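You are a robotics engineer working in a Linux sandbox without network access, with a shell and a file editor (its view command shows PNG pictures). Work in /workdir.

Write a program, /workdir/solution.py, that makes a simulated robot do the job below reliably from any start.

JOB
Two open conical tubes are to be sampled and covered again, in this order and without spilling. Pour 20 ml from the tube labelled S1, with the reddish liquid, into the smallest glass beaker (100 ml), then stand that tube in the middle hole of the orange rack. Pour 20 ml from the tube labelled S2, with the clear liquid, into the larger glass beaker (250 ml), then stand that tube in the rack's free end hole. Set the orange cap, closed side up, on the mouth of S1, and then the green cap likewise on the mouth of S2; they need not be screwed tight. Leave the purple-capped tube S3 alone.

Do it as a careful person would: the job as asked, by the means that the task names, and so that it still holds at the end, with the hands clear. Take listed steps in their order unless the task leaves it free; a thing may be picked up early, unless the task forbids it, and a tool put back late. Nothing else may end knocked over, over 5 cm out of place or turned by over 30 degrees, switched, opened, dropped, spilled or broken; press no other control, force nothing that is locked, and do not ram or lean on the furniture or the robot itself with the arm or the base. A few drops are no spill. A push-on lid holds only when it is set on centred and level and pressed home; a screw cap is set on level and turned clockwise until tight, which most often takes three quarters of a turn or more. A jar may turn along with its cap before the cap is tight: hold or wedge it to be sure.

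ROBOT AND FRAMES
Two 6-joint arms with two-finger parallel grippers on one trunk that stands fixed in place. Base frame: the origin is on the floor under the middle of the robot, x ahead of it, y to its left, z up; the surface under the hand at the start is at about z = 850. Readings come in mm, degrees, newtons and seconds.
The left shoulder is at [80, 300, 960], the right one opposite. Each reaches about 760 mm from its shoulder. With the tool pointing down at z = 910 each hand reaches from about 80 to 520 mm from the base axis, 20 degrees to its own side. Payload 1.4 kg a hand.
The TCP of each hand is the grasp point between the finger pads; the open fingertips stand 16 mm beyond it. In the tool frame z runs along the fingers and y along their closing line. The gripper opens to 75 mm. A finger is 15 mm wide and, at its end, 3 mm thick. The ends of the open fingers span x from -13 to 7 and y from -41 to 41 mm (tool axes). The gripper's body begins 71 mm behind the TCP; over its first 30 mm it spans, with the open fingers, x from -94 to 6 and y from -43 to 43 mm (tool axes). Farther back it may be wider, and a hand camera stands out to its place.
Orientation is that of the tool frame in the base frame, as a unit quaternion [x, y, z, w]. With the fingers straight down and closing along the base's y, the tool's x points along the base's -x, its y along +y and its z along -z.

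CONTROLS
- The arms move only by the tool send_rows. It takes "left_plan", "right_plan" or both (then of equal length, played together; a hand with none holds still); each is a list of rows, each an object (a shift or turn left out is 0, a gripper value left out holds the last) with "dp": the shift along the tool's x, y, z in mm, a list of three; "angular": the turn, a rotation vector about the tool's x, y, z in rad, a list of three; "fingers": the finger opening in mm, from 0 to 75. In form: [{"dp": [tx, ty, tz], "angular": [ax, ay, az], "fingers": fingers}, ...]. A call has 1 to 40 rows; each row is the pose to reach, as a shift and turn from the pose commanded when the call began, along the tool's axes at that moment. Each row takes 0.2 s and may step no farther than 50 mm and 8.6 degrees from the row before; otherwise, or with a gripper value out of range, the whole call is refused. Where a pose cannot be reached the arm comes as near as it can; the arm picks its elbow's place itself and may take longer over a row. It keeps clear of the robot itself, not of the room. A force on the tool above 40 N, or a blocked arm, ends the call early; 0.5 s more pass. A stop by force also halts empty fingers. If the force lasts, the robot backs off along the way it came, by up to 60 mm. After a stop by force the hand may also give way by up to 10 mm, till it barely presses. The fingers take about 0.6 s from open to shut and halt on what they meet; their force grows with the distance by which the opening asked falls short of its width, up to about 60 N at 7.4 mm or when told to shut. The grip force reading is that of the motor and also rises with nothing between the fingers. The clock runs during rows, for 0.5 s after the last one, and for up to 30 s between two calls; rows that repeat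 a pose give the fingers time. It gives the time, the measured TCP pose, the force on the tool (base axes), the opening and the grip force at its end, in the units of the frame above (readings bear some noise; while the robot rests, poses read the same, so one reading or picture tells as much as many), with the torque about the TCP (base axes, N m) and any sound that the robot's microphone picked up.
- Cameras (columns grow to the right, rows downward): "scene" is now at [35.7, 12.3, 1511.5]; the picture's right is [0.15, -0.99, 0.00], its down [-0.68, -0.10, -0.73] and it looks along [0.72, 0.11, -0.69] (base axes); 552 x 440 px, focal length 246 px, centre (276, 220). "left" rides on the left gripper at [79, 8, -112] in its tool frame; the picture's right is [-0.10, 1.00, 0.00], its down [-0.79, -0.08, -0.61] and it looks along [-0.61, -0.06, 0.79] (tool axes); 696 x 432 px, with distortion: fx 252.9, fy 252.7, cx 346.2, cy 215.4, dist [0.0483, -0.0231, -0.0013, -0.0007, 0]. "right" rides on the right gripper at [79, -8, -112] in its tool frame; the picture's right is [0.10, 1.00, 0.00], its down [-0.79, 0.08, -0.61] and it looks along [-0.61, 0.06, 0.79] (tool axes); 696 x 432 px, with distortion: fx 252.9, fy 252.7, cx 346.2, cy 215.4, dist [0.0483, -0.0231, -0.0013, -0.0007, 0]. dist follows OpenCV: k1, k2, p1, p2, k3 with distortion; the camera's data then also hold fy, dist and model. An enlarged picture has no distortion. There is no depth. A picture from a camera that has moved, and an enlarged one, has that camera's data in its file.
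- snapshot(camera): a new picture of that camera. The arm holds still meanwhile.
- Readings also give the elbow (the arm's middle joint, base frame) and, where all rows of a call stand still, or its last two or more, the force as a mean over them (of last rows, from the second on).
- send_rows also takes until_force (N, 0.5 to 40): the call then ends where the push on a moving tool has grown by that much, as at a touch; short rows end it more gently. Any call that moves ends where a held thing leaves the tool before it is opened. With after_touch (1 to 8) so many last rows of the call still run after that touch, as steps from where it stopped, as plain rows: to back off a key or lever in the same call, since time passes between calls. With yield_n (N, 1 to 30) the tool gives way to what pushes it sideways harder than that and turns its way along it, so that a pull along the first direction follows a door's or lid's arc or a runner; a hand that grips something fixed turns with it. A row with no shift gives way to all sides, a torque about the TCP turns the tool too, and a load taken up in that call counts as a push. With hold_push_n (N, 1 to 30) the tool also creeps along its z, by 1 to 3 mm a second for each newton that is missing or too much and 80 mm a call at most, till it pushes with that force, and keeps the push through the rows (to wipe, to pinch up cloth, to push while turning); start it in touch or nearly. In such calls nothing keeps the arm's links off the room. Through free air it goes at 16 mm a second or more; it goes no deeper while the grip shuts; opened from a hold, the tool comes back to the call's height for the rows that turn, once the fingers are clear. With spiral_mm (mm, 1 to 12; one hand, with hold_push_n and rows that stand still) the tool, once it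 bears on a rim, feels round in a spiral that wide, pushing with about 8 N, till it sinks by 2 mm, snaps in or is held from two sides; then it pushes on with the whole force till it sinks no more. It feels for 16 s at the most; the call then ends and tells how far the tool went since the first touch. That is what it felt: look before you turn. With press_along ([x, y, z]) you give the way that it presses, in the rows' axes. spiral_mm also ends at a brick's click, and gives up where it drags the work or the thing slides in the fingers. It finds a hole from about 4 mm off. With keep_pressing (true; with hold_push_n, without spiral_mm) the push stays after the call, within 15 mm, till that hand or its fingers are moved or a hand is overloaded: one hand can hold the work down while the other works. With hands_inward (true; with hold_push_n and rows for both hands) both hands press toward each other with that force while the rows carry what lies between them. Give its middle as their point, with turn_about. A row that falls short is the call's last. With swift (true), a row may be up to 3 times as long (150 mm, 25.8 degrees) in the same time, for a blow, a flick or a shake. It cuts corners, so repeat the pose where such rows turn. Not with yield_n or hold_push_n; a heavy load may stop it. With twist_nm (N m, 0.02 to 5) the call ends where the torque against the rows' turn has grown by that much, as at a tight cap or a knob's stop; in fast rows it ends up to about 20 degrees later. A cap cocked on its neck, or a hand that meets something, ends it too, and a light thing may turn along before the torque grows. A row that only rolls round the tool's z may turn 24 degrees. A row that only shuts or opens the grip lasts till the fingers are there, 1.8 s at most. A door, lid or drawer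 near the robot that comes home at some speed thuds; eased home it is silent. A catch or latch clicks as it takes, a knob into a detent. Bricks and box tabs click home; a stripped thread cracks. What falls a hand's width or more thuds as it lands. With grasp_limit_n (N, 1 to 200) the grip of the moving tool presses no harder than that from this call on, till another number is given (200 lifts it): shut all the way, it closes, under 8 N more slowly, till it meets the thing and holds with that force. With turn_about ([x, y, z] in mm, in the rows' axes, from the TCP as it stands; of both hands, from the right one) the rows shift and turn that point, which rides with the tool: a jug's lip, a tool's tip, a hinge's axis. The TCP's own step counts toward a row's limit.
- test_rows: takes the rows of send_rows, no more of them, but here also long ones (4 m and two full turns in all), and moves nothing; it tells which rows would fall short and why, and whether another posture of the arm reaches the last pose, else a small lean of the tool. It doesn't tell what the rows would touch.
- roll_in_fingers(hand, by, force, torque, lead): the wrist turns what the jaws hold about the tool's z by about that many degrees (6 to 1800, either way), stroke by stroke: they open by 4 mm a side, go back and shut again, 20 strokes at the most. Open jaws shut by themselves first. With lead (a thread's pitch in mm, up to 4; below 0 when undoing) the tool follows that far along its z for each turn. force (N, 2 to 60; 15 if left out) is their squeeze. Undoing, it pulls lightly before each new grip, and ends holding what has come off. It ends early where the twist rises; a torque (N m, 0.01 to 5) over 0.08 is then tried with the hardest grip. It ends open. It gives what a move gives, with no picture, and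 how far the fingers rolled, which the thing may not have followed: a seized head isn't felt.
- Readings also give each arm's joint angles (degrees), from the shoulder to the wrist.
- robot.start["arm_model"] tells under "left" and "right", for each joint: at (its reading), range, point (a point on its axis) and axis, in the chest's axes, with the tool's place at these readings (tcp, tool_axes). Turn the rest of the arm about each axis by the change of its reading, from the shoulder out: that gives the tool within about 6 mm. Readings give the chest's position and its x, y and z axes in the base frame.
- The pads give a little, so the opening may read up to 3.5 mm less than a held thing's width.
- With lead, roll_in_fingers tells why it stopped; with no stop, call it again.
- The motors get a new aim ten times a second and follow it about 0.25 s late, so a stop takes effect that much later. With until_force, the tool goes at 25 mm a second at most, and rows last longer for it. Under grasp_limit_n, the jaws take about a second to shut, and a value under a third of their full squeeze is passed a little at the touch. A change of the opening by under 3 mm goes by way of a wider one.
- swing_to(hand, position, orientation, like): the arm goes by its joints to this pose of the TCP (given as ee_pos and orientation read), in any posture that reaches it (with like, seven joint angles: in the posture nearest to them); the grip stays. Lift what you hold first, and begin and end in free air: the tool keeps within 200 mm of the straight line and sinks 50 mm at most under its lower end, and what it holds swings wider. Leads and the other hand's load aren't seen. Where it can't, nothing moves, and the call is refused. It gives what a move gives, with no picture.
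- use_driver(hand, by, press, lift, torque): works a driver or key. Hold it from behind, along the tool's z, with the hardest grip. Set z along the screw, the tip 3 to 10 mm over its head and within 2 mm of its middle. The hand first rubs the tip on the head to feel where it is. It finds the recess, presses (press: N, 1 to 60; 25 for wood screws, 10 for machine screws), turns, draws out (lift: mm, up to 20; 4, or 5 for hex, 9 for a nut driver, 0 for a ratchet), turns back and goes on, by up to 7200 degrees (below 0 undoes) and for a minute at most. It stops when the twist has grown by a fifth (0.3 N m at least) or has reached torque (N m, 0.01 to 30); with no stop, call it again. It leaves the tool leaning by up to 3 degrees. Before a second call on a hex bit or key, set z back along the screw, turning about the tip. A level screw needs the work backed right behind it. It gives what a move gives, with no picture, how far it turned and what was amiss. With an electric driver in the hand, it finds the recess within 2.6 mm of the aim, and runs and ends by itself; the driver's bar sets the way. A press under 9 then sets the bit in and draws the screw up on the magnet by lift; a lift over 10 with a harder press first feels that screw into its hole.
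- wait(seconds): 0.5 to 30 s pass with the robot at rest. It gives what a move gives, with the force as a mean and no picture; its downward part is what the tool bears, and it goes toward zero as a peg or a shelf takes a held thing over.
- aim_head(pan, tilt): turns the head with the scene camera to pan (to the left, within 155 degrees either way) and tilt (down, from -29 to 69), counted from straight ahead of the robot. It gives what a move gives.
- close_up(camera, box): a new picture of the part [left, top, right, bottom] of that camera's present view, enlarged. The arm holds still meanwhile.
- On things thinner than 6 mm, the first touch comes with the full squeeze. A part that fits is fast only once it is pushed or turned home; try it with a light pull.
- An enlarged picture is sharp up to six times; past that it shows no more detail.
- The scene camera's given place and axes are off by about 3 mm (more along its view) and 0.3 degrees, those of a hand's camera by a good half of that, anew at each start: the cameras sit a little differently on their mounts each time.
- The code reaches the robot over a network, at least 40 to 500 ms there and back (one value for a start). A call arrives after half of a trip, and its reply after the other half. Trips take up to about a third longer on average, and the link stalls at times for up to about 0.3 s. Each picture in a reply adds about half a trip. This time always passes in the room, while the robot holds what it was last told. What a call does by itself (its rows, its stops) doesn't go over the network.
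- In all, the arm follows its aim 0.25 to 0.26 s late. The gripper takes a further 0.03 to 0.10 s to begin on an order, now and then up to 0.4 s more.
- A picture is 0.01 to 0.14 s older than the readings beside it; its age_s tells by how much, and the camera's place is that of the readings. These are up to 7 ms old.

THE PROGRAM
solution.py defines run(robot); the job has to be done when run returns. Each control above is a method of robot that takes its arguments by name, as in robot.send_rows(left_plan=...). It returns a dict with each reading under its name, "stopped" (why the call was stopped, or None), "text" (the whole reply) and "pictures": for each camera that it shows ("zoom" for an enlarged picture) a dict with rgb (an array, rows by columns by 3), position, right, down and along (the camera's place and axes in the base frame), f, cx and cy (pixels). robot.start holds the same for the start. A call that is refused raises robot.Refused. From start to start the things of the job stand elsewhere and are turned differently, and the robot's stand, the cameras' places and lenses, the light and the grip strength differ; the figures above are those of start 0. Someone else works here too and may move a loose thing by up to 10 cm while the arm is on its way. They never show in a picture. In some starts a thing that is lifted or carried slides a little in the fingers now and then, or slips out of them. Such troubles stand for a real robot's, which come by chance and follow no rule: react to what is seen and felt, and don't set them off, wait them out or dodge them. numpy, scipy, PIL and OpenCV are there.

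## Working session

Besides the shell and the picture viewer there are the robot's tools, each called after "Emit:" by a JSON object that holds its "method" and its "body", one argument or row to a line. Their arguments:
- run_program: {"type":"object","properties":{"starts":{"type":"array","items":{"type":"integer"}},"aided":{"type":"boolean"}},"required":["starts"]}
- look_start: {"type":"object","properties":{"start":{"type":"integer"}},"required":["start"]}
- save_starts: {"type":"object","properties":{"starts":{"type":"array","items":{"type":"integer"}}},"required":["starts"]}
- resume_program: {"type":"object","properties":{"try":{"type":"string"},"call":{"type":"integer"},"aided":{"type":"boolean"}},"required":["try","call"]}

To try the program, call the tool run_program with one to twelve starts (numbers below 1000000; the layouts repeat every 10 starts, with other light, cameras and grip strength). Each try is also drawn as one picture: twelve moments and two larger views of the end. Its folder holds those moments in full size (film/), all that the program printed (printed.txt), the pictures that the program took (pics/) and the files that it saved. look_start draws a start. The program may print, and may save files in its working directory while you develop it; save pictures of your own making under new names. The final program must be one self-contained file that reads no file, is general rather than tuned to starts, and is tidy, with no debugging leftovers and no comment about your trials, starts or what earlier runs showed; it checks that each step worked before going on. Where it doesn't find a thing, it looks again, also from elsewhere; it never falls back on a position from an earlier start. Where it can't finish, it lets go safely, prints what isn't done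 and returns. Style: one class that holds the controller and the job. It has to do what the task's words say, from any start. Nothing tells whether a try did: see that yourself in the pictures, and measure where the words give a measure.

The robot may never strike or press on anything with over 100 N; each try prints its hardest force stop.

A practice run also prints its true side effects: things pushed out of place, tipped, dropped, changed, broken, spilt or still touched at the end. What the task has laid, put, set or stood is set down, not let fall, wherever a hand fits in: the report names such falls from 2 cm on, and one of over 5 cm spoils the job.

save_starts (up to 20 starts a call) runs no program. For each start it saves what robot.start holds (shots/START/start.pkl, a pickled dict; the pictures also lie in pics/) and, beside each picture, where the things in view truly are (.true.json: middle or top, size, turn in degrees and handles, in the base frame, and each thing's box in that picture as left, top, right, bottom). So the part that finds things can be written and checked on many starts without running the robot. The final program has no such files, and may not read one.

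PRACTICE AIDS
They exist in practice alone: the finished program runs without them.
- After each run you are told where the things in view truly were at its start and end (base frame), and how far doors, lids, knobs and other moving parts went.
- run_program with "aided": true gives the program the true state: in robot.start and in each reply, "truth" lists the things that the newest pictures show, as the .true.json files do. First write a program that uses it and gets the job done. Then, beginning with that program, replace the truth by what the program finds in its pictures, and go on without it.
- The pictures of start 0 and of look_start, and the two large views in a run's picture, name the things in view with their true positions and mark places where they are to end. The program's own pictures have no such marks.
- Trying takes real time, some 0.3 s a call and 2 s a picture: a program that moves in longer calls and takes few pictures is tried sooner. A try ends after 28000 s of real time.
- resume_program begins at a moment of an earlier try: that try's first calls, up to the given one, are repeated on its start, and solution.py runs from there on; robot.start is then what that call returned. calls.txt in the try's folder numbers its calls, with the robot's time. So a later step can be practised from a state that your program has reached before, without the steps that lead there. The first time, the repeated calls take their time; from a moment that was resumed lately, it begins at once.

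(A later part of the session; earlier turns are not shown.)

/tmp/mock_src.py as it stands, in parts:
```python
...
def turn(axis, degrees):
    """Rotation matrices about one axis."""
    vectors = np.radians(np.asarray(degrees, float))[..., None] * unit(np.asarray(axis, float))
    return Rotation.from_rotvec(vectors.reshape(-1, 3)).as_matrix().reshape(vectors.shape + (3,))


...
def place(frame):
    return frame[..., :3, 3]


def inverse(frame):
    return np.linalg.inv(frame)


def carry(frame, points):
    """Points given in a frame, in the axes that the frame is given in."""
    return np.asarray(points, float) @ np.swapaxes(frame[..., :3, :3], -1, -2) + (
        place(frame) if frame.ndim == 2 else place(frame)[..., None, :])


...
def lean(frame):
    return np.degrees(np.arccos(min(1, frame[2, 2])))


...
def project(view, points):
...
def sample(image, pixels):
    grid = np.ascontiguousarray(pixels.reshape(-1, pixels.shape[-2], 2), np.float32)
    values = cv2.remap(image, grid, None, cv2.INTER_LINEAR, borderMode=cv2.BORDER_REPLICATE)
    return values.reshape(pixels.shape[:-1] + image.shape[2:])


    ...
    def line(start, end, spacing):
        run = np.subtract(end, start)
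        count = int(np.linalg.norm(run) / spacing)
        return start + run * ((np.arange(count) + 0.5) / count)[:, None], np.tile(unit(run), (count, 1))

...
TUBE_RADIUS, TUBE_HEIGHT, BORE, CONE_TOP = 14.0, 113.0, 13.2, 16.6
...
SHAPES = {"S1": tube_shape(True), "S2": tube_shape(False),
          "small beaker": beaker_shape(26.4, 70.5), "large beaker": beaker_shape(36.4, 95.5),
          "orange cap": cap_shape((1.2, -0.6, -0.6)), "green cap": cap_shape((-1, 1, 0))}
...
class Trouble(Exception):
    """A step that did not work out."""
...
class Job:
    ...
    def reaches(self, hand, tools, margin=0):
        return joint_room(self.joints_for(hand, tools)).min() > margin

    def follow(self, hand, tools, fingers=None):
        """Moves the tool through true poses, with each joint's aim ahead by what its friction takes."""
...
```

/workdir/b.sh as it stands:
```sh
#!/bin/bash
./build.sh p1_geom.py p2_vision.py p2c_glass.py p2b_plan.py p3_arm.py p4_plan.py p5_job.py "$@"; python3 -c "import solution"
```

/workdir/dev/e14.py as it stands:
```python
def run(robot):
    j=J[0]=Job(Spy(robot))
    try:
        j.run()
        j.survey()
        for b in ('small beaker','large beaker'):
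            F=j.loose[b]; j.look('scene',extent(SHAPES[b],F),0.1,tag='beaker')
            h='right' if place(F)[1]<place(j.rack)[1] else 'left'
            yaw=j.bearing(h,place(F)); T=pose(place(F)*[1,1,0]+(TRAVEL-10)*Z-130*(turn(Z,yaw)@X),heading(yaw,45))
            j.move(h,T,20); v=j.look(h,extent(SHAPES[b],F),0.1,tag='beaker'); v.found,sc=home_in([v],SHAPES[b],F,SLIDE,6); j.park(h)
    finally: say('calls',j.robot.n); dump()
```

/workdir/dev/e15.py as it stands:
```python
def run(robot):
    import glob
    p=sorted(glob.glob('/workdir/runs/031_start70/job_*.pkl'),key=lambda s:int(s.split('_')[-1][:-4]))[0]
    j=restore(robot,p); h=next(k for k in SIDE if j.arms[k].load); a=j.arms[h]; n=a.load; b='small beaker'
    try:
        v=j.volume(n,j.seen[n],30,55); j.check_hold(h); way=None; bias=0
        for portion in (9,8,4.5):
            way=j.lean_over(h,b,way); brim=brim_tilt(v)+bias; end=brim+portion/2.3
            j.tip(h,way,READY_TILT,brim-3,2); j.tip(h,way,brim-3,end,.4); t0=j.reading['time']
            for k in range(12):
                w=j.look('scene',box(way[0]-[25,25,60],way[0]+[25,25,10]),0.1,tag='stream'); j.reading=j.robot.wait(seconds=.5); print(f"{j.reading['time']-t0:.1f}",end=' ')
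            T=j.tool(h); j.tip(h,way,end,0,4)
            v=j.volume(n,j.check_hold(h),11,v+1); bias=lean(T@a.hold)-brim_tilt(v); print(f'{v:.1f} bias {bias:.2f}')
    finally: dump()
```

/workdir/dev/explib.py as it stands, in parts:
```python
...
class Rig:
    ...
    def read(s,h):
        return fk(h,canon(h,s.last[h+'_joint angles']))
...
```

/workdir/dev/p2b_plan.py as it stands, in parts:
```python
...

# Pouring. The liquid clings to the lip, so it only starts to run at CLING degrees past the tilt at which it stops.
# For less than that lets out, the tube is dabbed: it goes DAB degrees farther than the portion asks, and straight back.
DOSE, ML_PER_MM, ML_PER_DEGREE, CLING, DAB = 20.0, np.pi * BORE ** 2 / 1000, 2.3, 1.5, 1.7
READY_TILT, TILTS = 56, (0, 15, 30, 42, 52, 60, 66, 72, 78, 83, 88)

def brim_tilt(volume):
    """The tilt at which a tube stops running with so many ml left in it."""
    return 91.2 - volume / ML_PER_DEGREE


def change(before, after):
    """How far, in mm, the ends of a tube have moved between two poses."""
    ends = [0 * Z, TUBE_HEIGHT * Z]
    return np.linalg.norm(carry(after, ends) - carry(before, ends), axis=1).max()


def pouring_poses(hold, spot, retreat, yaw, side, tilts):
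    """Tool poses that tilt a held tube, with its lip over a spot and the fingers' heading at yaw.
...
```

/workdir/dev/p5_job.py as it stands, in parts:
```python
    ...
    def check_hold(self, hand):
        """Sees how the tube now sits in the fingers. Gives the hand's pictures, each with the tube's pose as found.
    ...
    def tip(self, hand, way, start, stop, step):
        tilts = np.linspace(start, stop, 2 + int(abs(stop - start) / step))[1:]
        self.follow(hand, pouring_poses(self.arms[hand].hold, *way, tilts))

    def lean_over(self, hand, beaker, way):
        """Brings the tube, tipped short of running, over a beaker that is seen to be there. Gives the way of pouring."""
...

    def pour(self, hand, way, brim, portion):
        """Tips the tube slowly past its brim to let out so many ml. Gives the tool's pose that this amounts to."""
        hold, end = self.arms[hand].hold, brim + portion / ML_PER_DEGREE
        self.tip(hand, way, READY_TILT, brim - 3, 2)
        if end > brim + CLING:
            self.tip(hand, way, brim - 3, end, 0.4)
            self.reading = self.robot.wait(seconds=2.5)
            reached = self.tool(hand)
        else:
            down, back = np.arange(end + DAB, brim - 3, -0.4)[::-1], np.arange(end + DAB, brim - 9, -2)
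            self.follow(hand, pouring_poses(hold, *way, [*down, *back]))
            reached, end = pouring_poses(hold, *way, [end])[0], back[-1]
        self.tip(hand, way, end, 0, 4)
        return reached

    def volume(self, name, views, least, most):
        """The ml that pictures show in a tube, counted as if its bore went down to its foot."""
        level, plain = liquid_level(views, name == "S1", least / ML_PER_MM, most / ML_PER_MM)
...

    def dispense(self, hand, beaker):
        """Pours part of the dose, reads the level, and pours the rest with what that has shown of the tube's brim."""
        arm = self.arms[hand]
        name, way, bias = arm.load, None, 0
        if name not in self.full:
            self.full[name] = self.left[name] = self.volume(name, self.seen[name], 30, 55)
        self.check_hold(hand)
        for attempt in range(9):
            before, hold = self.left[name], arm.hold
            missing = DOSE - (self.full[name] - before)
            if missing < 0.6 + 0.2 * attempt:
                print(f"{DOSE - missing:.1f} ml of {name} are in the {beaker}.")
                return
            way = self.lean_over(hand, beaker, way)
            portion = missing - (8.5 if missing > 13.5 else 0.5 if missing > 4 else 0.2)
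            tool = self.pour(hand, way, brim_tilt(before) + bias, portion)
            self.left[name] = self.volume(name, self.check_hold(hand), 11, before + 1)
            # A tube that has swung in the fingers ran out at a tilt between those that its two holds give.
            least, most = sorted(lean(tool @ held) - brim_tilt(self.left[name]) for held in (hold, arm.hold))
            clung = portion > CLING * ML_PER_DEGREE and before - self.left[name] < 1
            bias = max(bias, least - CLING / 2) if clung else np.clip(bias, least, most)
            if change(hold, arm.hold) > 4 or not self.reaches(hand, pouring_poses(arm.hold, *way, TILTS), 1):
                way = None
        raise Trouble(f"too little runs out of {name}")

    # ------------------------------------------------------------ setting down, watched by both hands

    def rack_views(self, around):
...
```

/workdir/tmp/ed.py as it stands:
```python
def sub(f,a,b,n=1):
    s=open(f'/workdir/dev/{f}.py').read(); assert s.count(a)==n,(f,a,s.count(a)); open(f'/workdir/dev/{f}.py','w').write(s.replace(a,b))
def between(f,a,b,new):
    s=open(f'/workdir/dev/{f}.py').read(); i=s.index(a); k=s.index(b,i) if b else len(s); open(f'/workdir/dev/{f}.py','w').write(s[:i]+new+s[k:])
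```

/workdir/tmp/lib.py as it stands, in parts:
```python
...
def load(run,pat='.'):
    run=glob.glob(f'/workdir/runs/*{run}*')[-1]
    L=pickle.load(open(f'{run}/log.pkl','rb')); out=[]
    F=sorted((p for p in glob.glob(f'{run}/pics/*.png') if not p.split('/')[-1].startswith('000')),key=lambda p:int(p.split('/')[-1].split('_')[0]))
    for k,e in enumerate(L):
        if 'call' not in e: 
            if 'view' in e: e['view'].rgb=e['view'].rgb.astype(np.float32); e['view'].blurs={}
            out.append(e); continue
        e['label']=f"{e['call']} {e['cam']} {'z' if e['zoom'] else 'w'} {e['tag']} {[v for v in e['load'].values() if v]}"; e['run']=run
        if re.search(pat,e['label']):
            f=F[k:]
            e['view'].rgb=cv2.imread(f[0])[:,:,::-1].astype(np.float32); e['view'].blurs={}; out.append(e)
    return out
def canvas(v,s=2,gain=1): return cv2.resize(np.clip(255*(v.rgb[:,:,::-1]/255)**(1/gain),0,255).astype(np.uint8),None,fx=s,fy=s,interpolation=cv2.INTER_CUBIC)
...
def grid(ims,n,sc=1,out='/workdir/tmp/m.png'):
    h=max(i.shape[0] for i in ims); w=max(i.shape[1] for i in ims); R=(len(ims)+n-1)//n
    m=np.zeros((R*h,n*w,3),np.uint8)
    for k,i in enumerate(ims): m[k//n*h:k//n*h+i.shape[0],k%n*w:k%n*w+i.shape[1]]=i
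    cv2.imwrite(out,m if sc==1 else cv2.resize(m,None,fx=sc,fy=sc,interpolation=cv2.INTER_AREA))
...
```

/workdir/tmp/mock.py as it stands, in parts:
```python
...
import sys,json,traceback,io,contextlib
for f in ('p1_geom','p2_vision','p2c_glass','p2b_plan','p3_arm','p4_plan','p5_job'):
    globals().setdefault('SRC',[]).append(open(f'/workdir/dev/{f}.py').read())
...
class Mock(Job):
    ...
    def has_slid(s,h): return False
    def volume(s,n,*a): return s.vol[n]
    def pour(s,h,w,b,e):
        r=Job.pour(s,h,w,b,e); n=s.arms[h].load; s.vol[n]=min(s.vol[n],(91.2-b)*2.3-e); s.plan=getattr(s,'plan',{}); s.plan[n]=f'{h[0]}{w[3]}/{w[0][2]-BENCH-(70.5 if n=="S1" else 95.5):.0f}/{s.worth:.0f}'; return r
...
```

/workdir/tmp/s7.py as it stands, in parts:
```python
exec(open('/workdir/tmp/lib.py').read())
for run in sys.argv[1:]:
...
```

View /workdir/tmp/m.png

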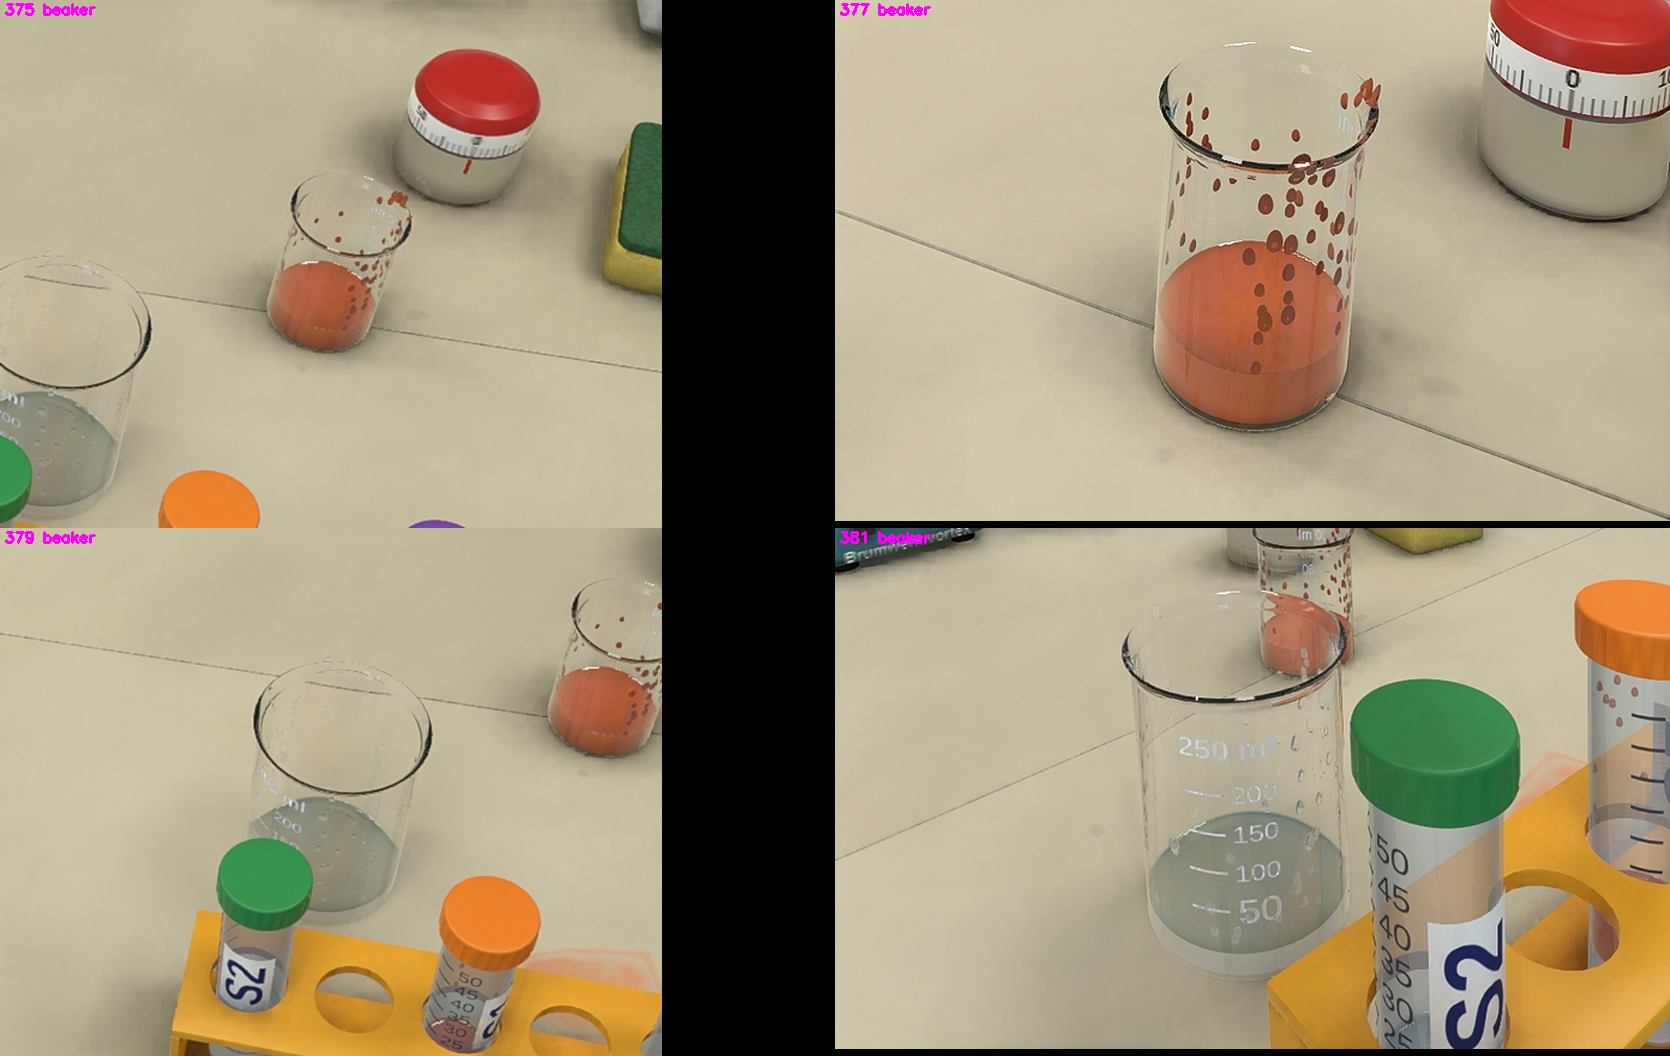

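```bash
cd /workdir && cat > tmp/w.py <<'EOF'
exec(open('/workdir/tmp/lib.py').read())
ims=[]
for r in ('031_start70',):
    E=load(r,'z [a-z_/]*survey \[')
    print([e['call'] for e in E])
    for e in E[0::3]:
        im=canvas(e['view'],1); cv2.putText(im,f"{e['call']}",(4,14),0,0.5,(255,0,255),2); ims.append(im)
grid([ims[0],ims[1],ims[2],ims[3],ims[4],ims[-1]],3)
EOF
python3 tmp/w.py
```

```text
[37, 38, 39, 67, 68, 69, 98, 99, 100, 149, 150, 151, 172, 173, 174, 215, 216, 217, 253, 254, 255, 311, 312, 313, 372, 373, 374]/workdir/tmp/w.py:4: SyntaxWarning: invalid escape sequence '\['
  E=load(r,'z [a-z_/]*survey \[')
```

View /workdir/tmp/m.png

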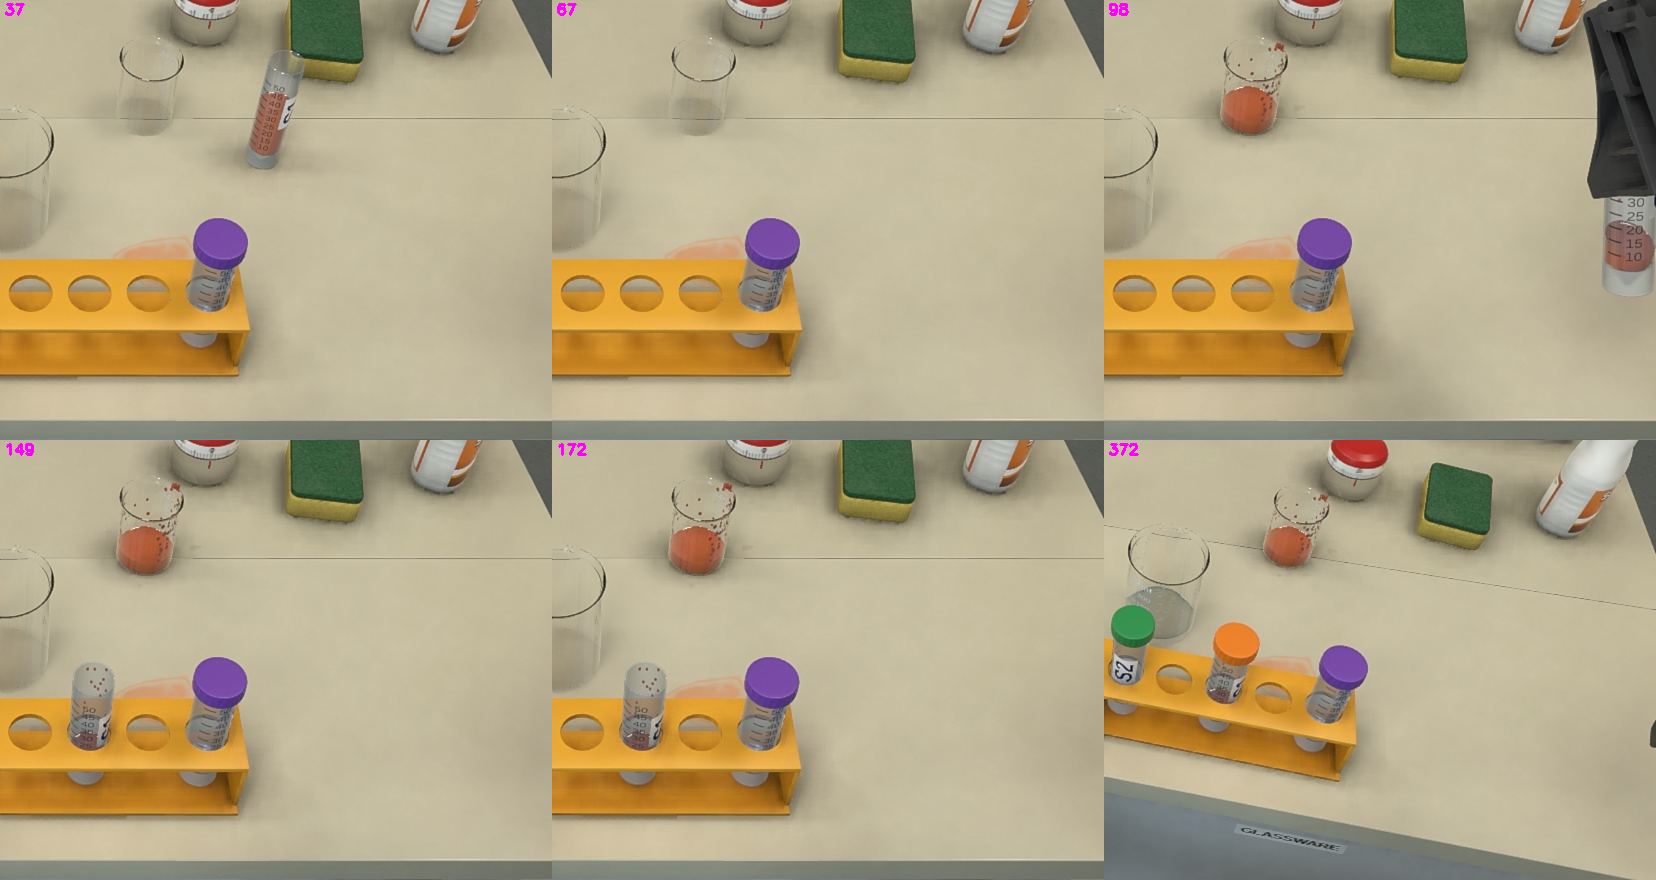

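```bash
cd /workdir && cat > tmp/w.py <<'EOF'
exec(open('/workdir/tmp/lib.py').read())
ims=[]
for r in ('031_start71','031_start72','031_start73'):
    E=load(r,'(left|right) z beaker ')
    for e in E:
        v=e['view']; im=canvas(v,1.5)[::-1,::-1][:,250:800].copy(); ims.append(im)
grid(ims[0::2]+ims[1::2],3)
EOF
python3 tmp/w.py
```

```text
(no output)
```

View /workdir/tmp/m.png

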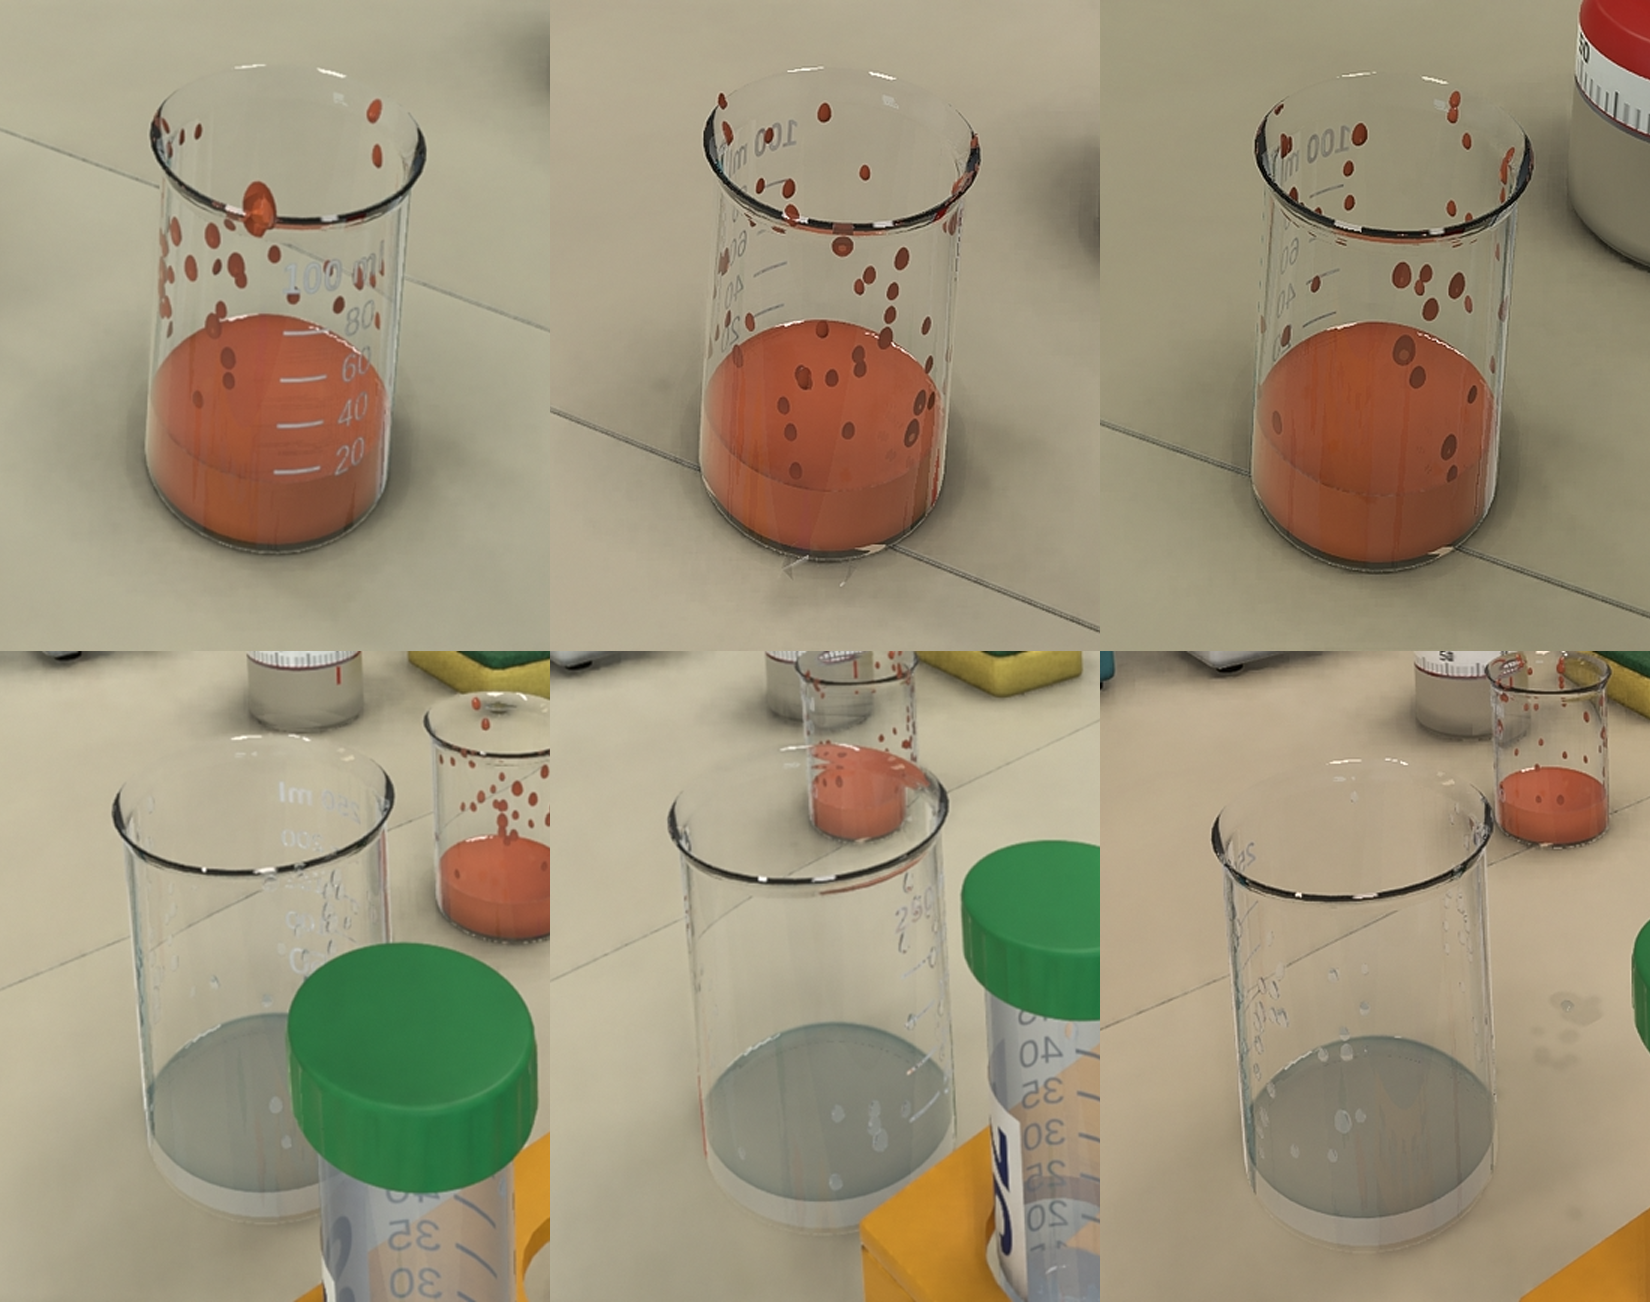

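```bash
cd /workdir && cat > tmp/w.py <<'EOF'
exec(open('/workdir/tmp/lib.py').read())
ims=[]
for r,k,name,R in (('031_start71',0,'small beaker',25),('031_start70',1,'large beaker',35),('031_start73',0,'small beaker',25)):
    e=load(r,'(left|right) z beaker ')[k]; v=e['view']; F=e['fits'][0]['frame']
    eye=carry(inverse(F),place(v.frame)); a0=np.degrees(np.arctan2(eye[1],eye[0])); print(eye,e['fits'][0]['score'])
    A=a0+np.arange(-70,70,.3); H=np.arange(SHAPES[name].height+3,-4,-.125)
    P=R*(turn(Z,A)@X)[None]+H[:,None,None]*Z
    im=np.clip(sample(v.rgb,project(v,carry(F,P))),0,255).astype(np.uint8)[:,:,::-1].copy()
    for z in range(0,int(H[0]),5):
        y=int(round((H[0]-z)/.125)); cv2.line(im,(0,y),(25,y),(255,0,0),1); cv2.line(im,(225,y),(240,y),(255,0,0),1); cv2.putText(im,str(z),(28,y+4),0,.4,(255,0,0),1)
    ims.append(im)
grid(ims,3)
EOF
python3 tmp/w.py
```

```text
[-241.81 -105.04  227.09] 0.44672555
[-224.51  141.86  229.9 ] 0.61626554
[-247.17  -77.1   229.11] 0.45448172
```

View /workdir/tmp/m.png

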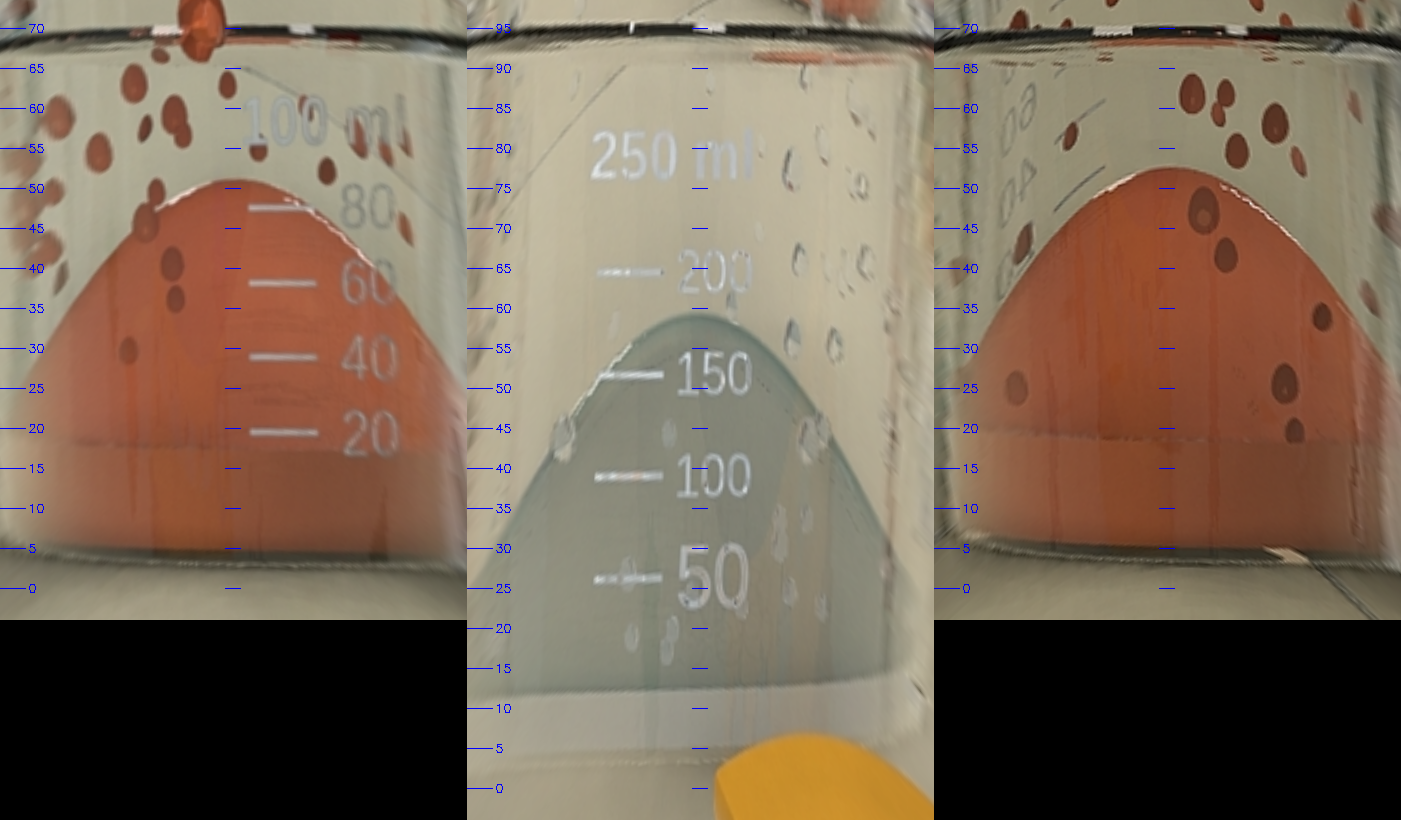

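```bash
cd /workdir && ls runs/030*/film; cat > tmp/w.py <<'EOF'
exec(open('/workdir/tmp/lib.py').read())
E=load('030_start65','z lean_over/spot'); print(len(E))
ims=[canvas(e['view'],1)[::-1,::-1].copy() for e in (E[0],E[2],E[5],E[-1])]
grid(ims,2)
EOF
python3 tmp/w.py
```

```text
00_0s.png
01_29s.png
02_61s.png
03_91s.png
04_117s.png
05_150s.png
06_198s.png
07_252s.png
08_319s.png
09_426s.png
10_533s.png
11_654s.png
11
```

View /workdir/tmp/m.png

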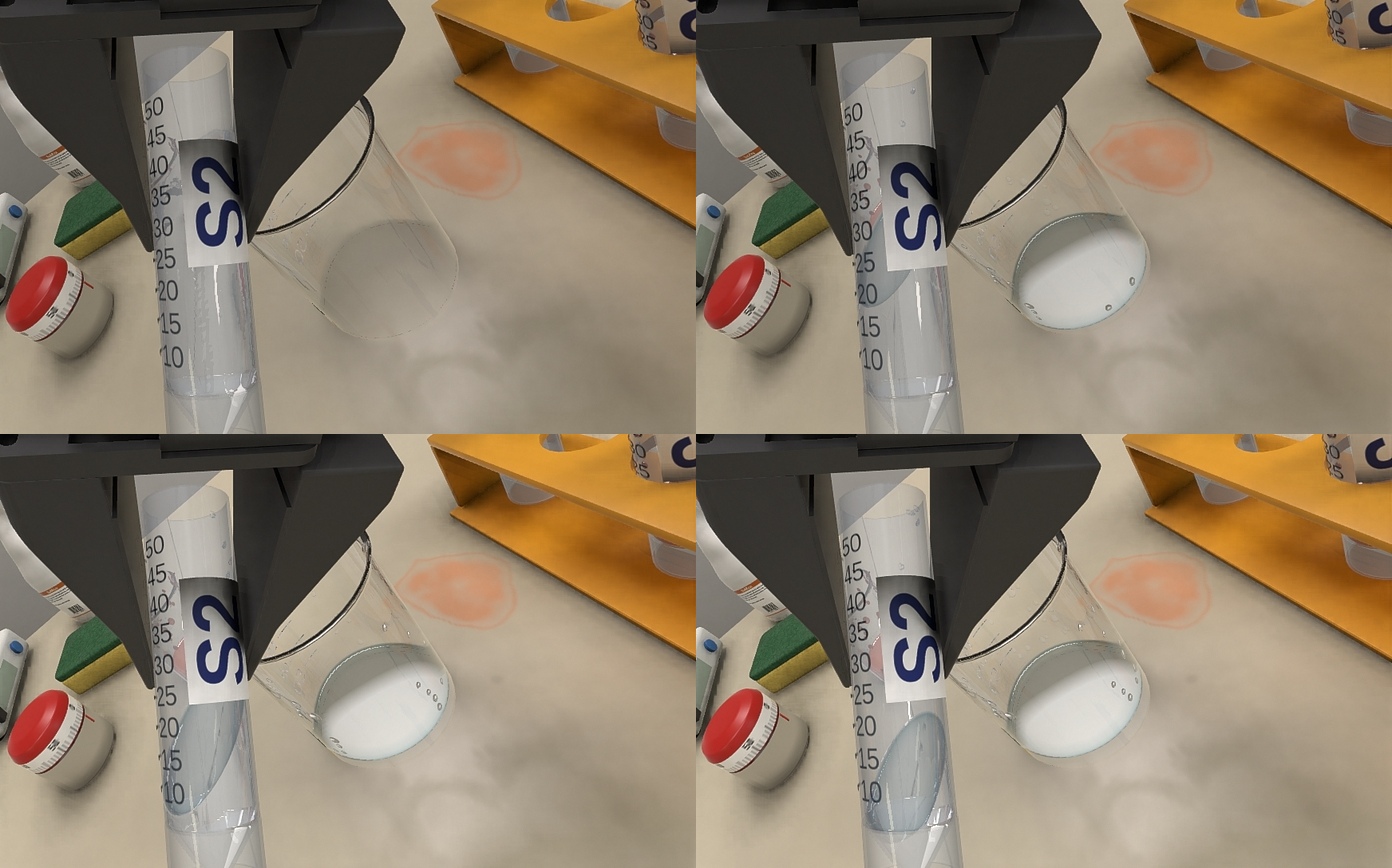

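```bash
cd /workdir && cat > tmp/edit31.py <<'EOF'
import sys; sys.path.insert(0,'/workdir/tmp')
from ed import *
between('p5_job','    def pour(self, hand, way, brim, portion):','    def volume(','''    def pour(self, hand, way, brim, portion):
        """Tips the tube slowly past its brim to let out so many ml. Gives the tool's pose that this amounts to."""
        hold, end = self.arms[hand].hold, brim + portion / ML_PER_DEGREE
        self.tip(hand, way, READY_TILT, brim - 3, 2)
        if portion > DAB:
            self.tip(hand, way, brim - 3, end, 0.4)
            self.reading = self.robot.wait(seconds=2.5)
            reached = self.tool(hand)
            self.tip(hand, way, end, READY_TILT, 4)
        else:
            down, back = np.arange(end + CLING, brim - 3, -0.4)[::-1], np.arange(end + CLING, READY_TILT, -2)
            self.follow(hand, pouring_poses(hold, *way, [*down, *back]))
            reached = pouring_poses(hold, *way, [end])[0]
        self.tip(hand, way, READY_TILT, 0, 4)
        return reached

''')
between('p5_job','    def dispense(self, hand, beaker):','    # ------------------------------------------------------------ setting down','''    def dispense(self, hand, beaker):
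        """Pours most of what is missing from the dose and reads the level, again and again, learning the tube's brim."""
        arm = self.arms[hand]
        name, way, bias = arm.load, None, 0
        if name not in self.full:
            self.full[name] = self.left[name] = self.volume(name, self.seen[name], 30, 55)
        self.check_hold(hand)
        for attempt in range(12):
            before, hold = self.left[name], arm.hold
            missing = DOSE - (self.full[name] - before)
            if missing < 0.9 + 0.1 * attempt:
                print(f"{DOSE - missing:.1f} ml of {name} are in the {beaker}.")
                return
            way, portion = self.lean_over(hand, beaker, way), 0.7 * missing
            tool = self.pour(hand, way, brim_tilt(before) + bias, portion)
            self.left[name] = self.volume(name, self.check_hold(hand), 11, before + 1)
            # A tube that has swung in the fingers ran out at a tilt between those that its two holds give.
            least, most = sorted(lean(tool @ held) - brim_tilt(self.left[name]) for held in (hold, arm.hold))
            if before - self.left[name] > 0.5:
                bias = np.clip(bias, least, most)
            else:
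                bias = max(bias, least + 0.3 - CLING * (portion > DAB))
            if change(hold, arm.hold) > 4 or not self.reaches(hand, pouring_poses(arm.hold, *way, TILTS), 1):
                way = None
        raise Trouble(f"too little runs out of {name}")

''')
between('p2b_plan','# Pouring. The liquid clings','READY_TILT','''# Pouring. The liquid clings to the lip, so it only starts to run at CLING degrees past the tilt at which it stops.
# A portion of up to DAB ml is therefore dabbed out: the tube goes that much farther, and straight back.
DOSE, ML_PER_MM, ML_PER_DEGREE, CLING, DAB = 20.0, np.pi * BORE ** 2 / 1000, 2.3, 1.5, 4.8
''')
EOF
python3 tmp/edit31.py; python3 tmp/mock.py 0 10 0 q; ./b.sh dbg.py; rm -f log.txt; cp -r dev old/dev_033
```

```text
bad 0
```

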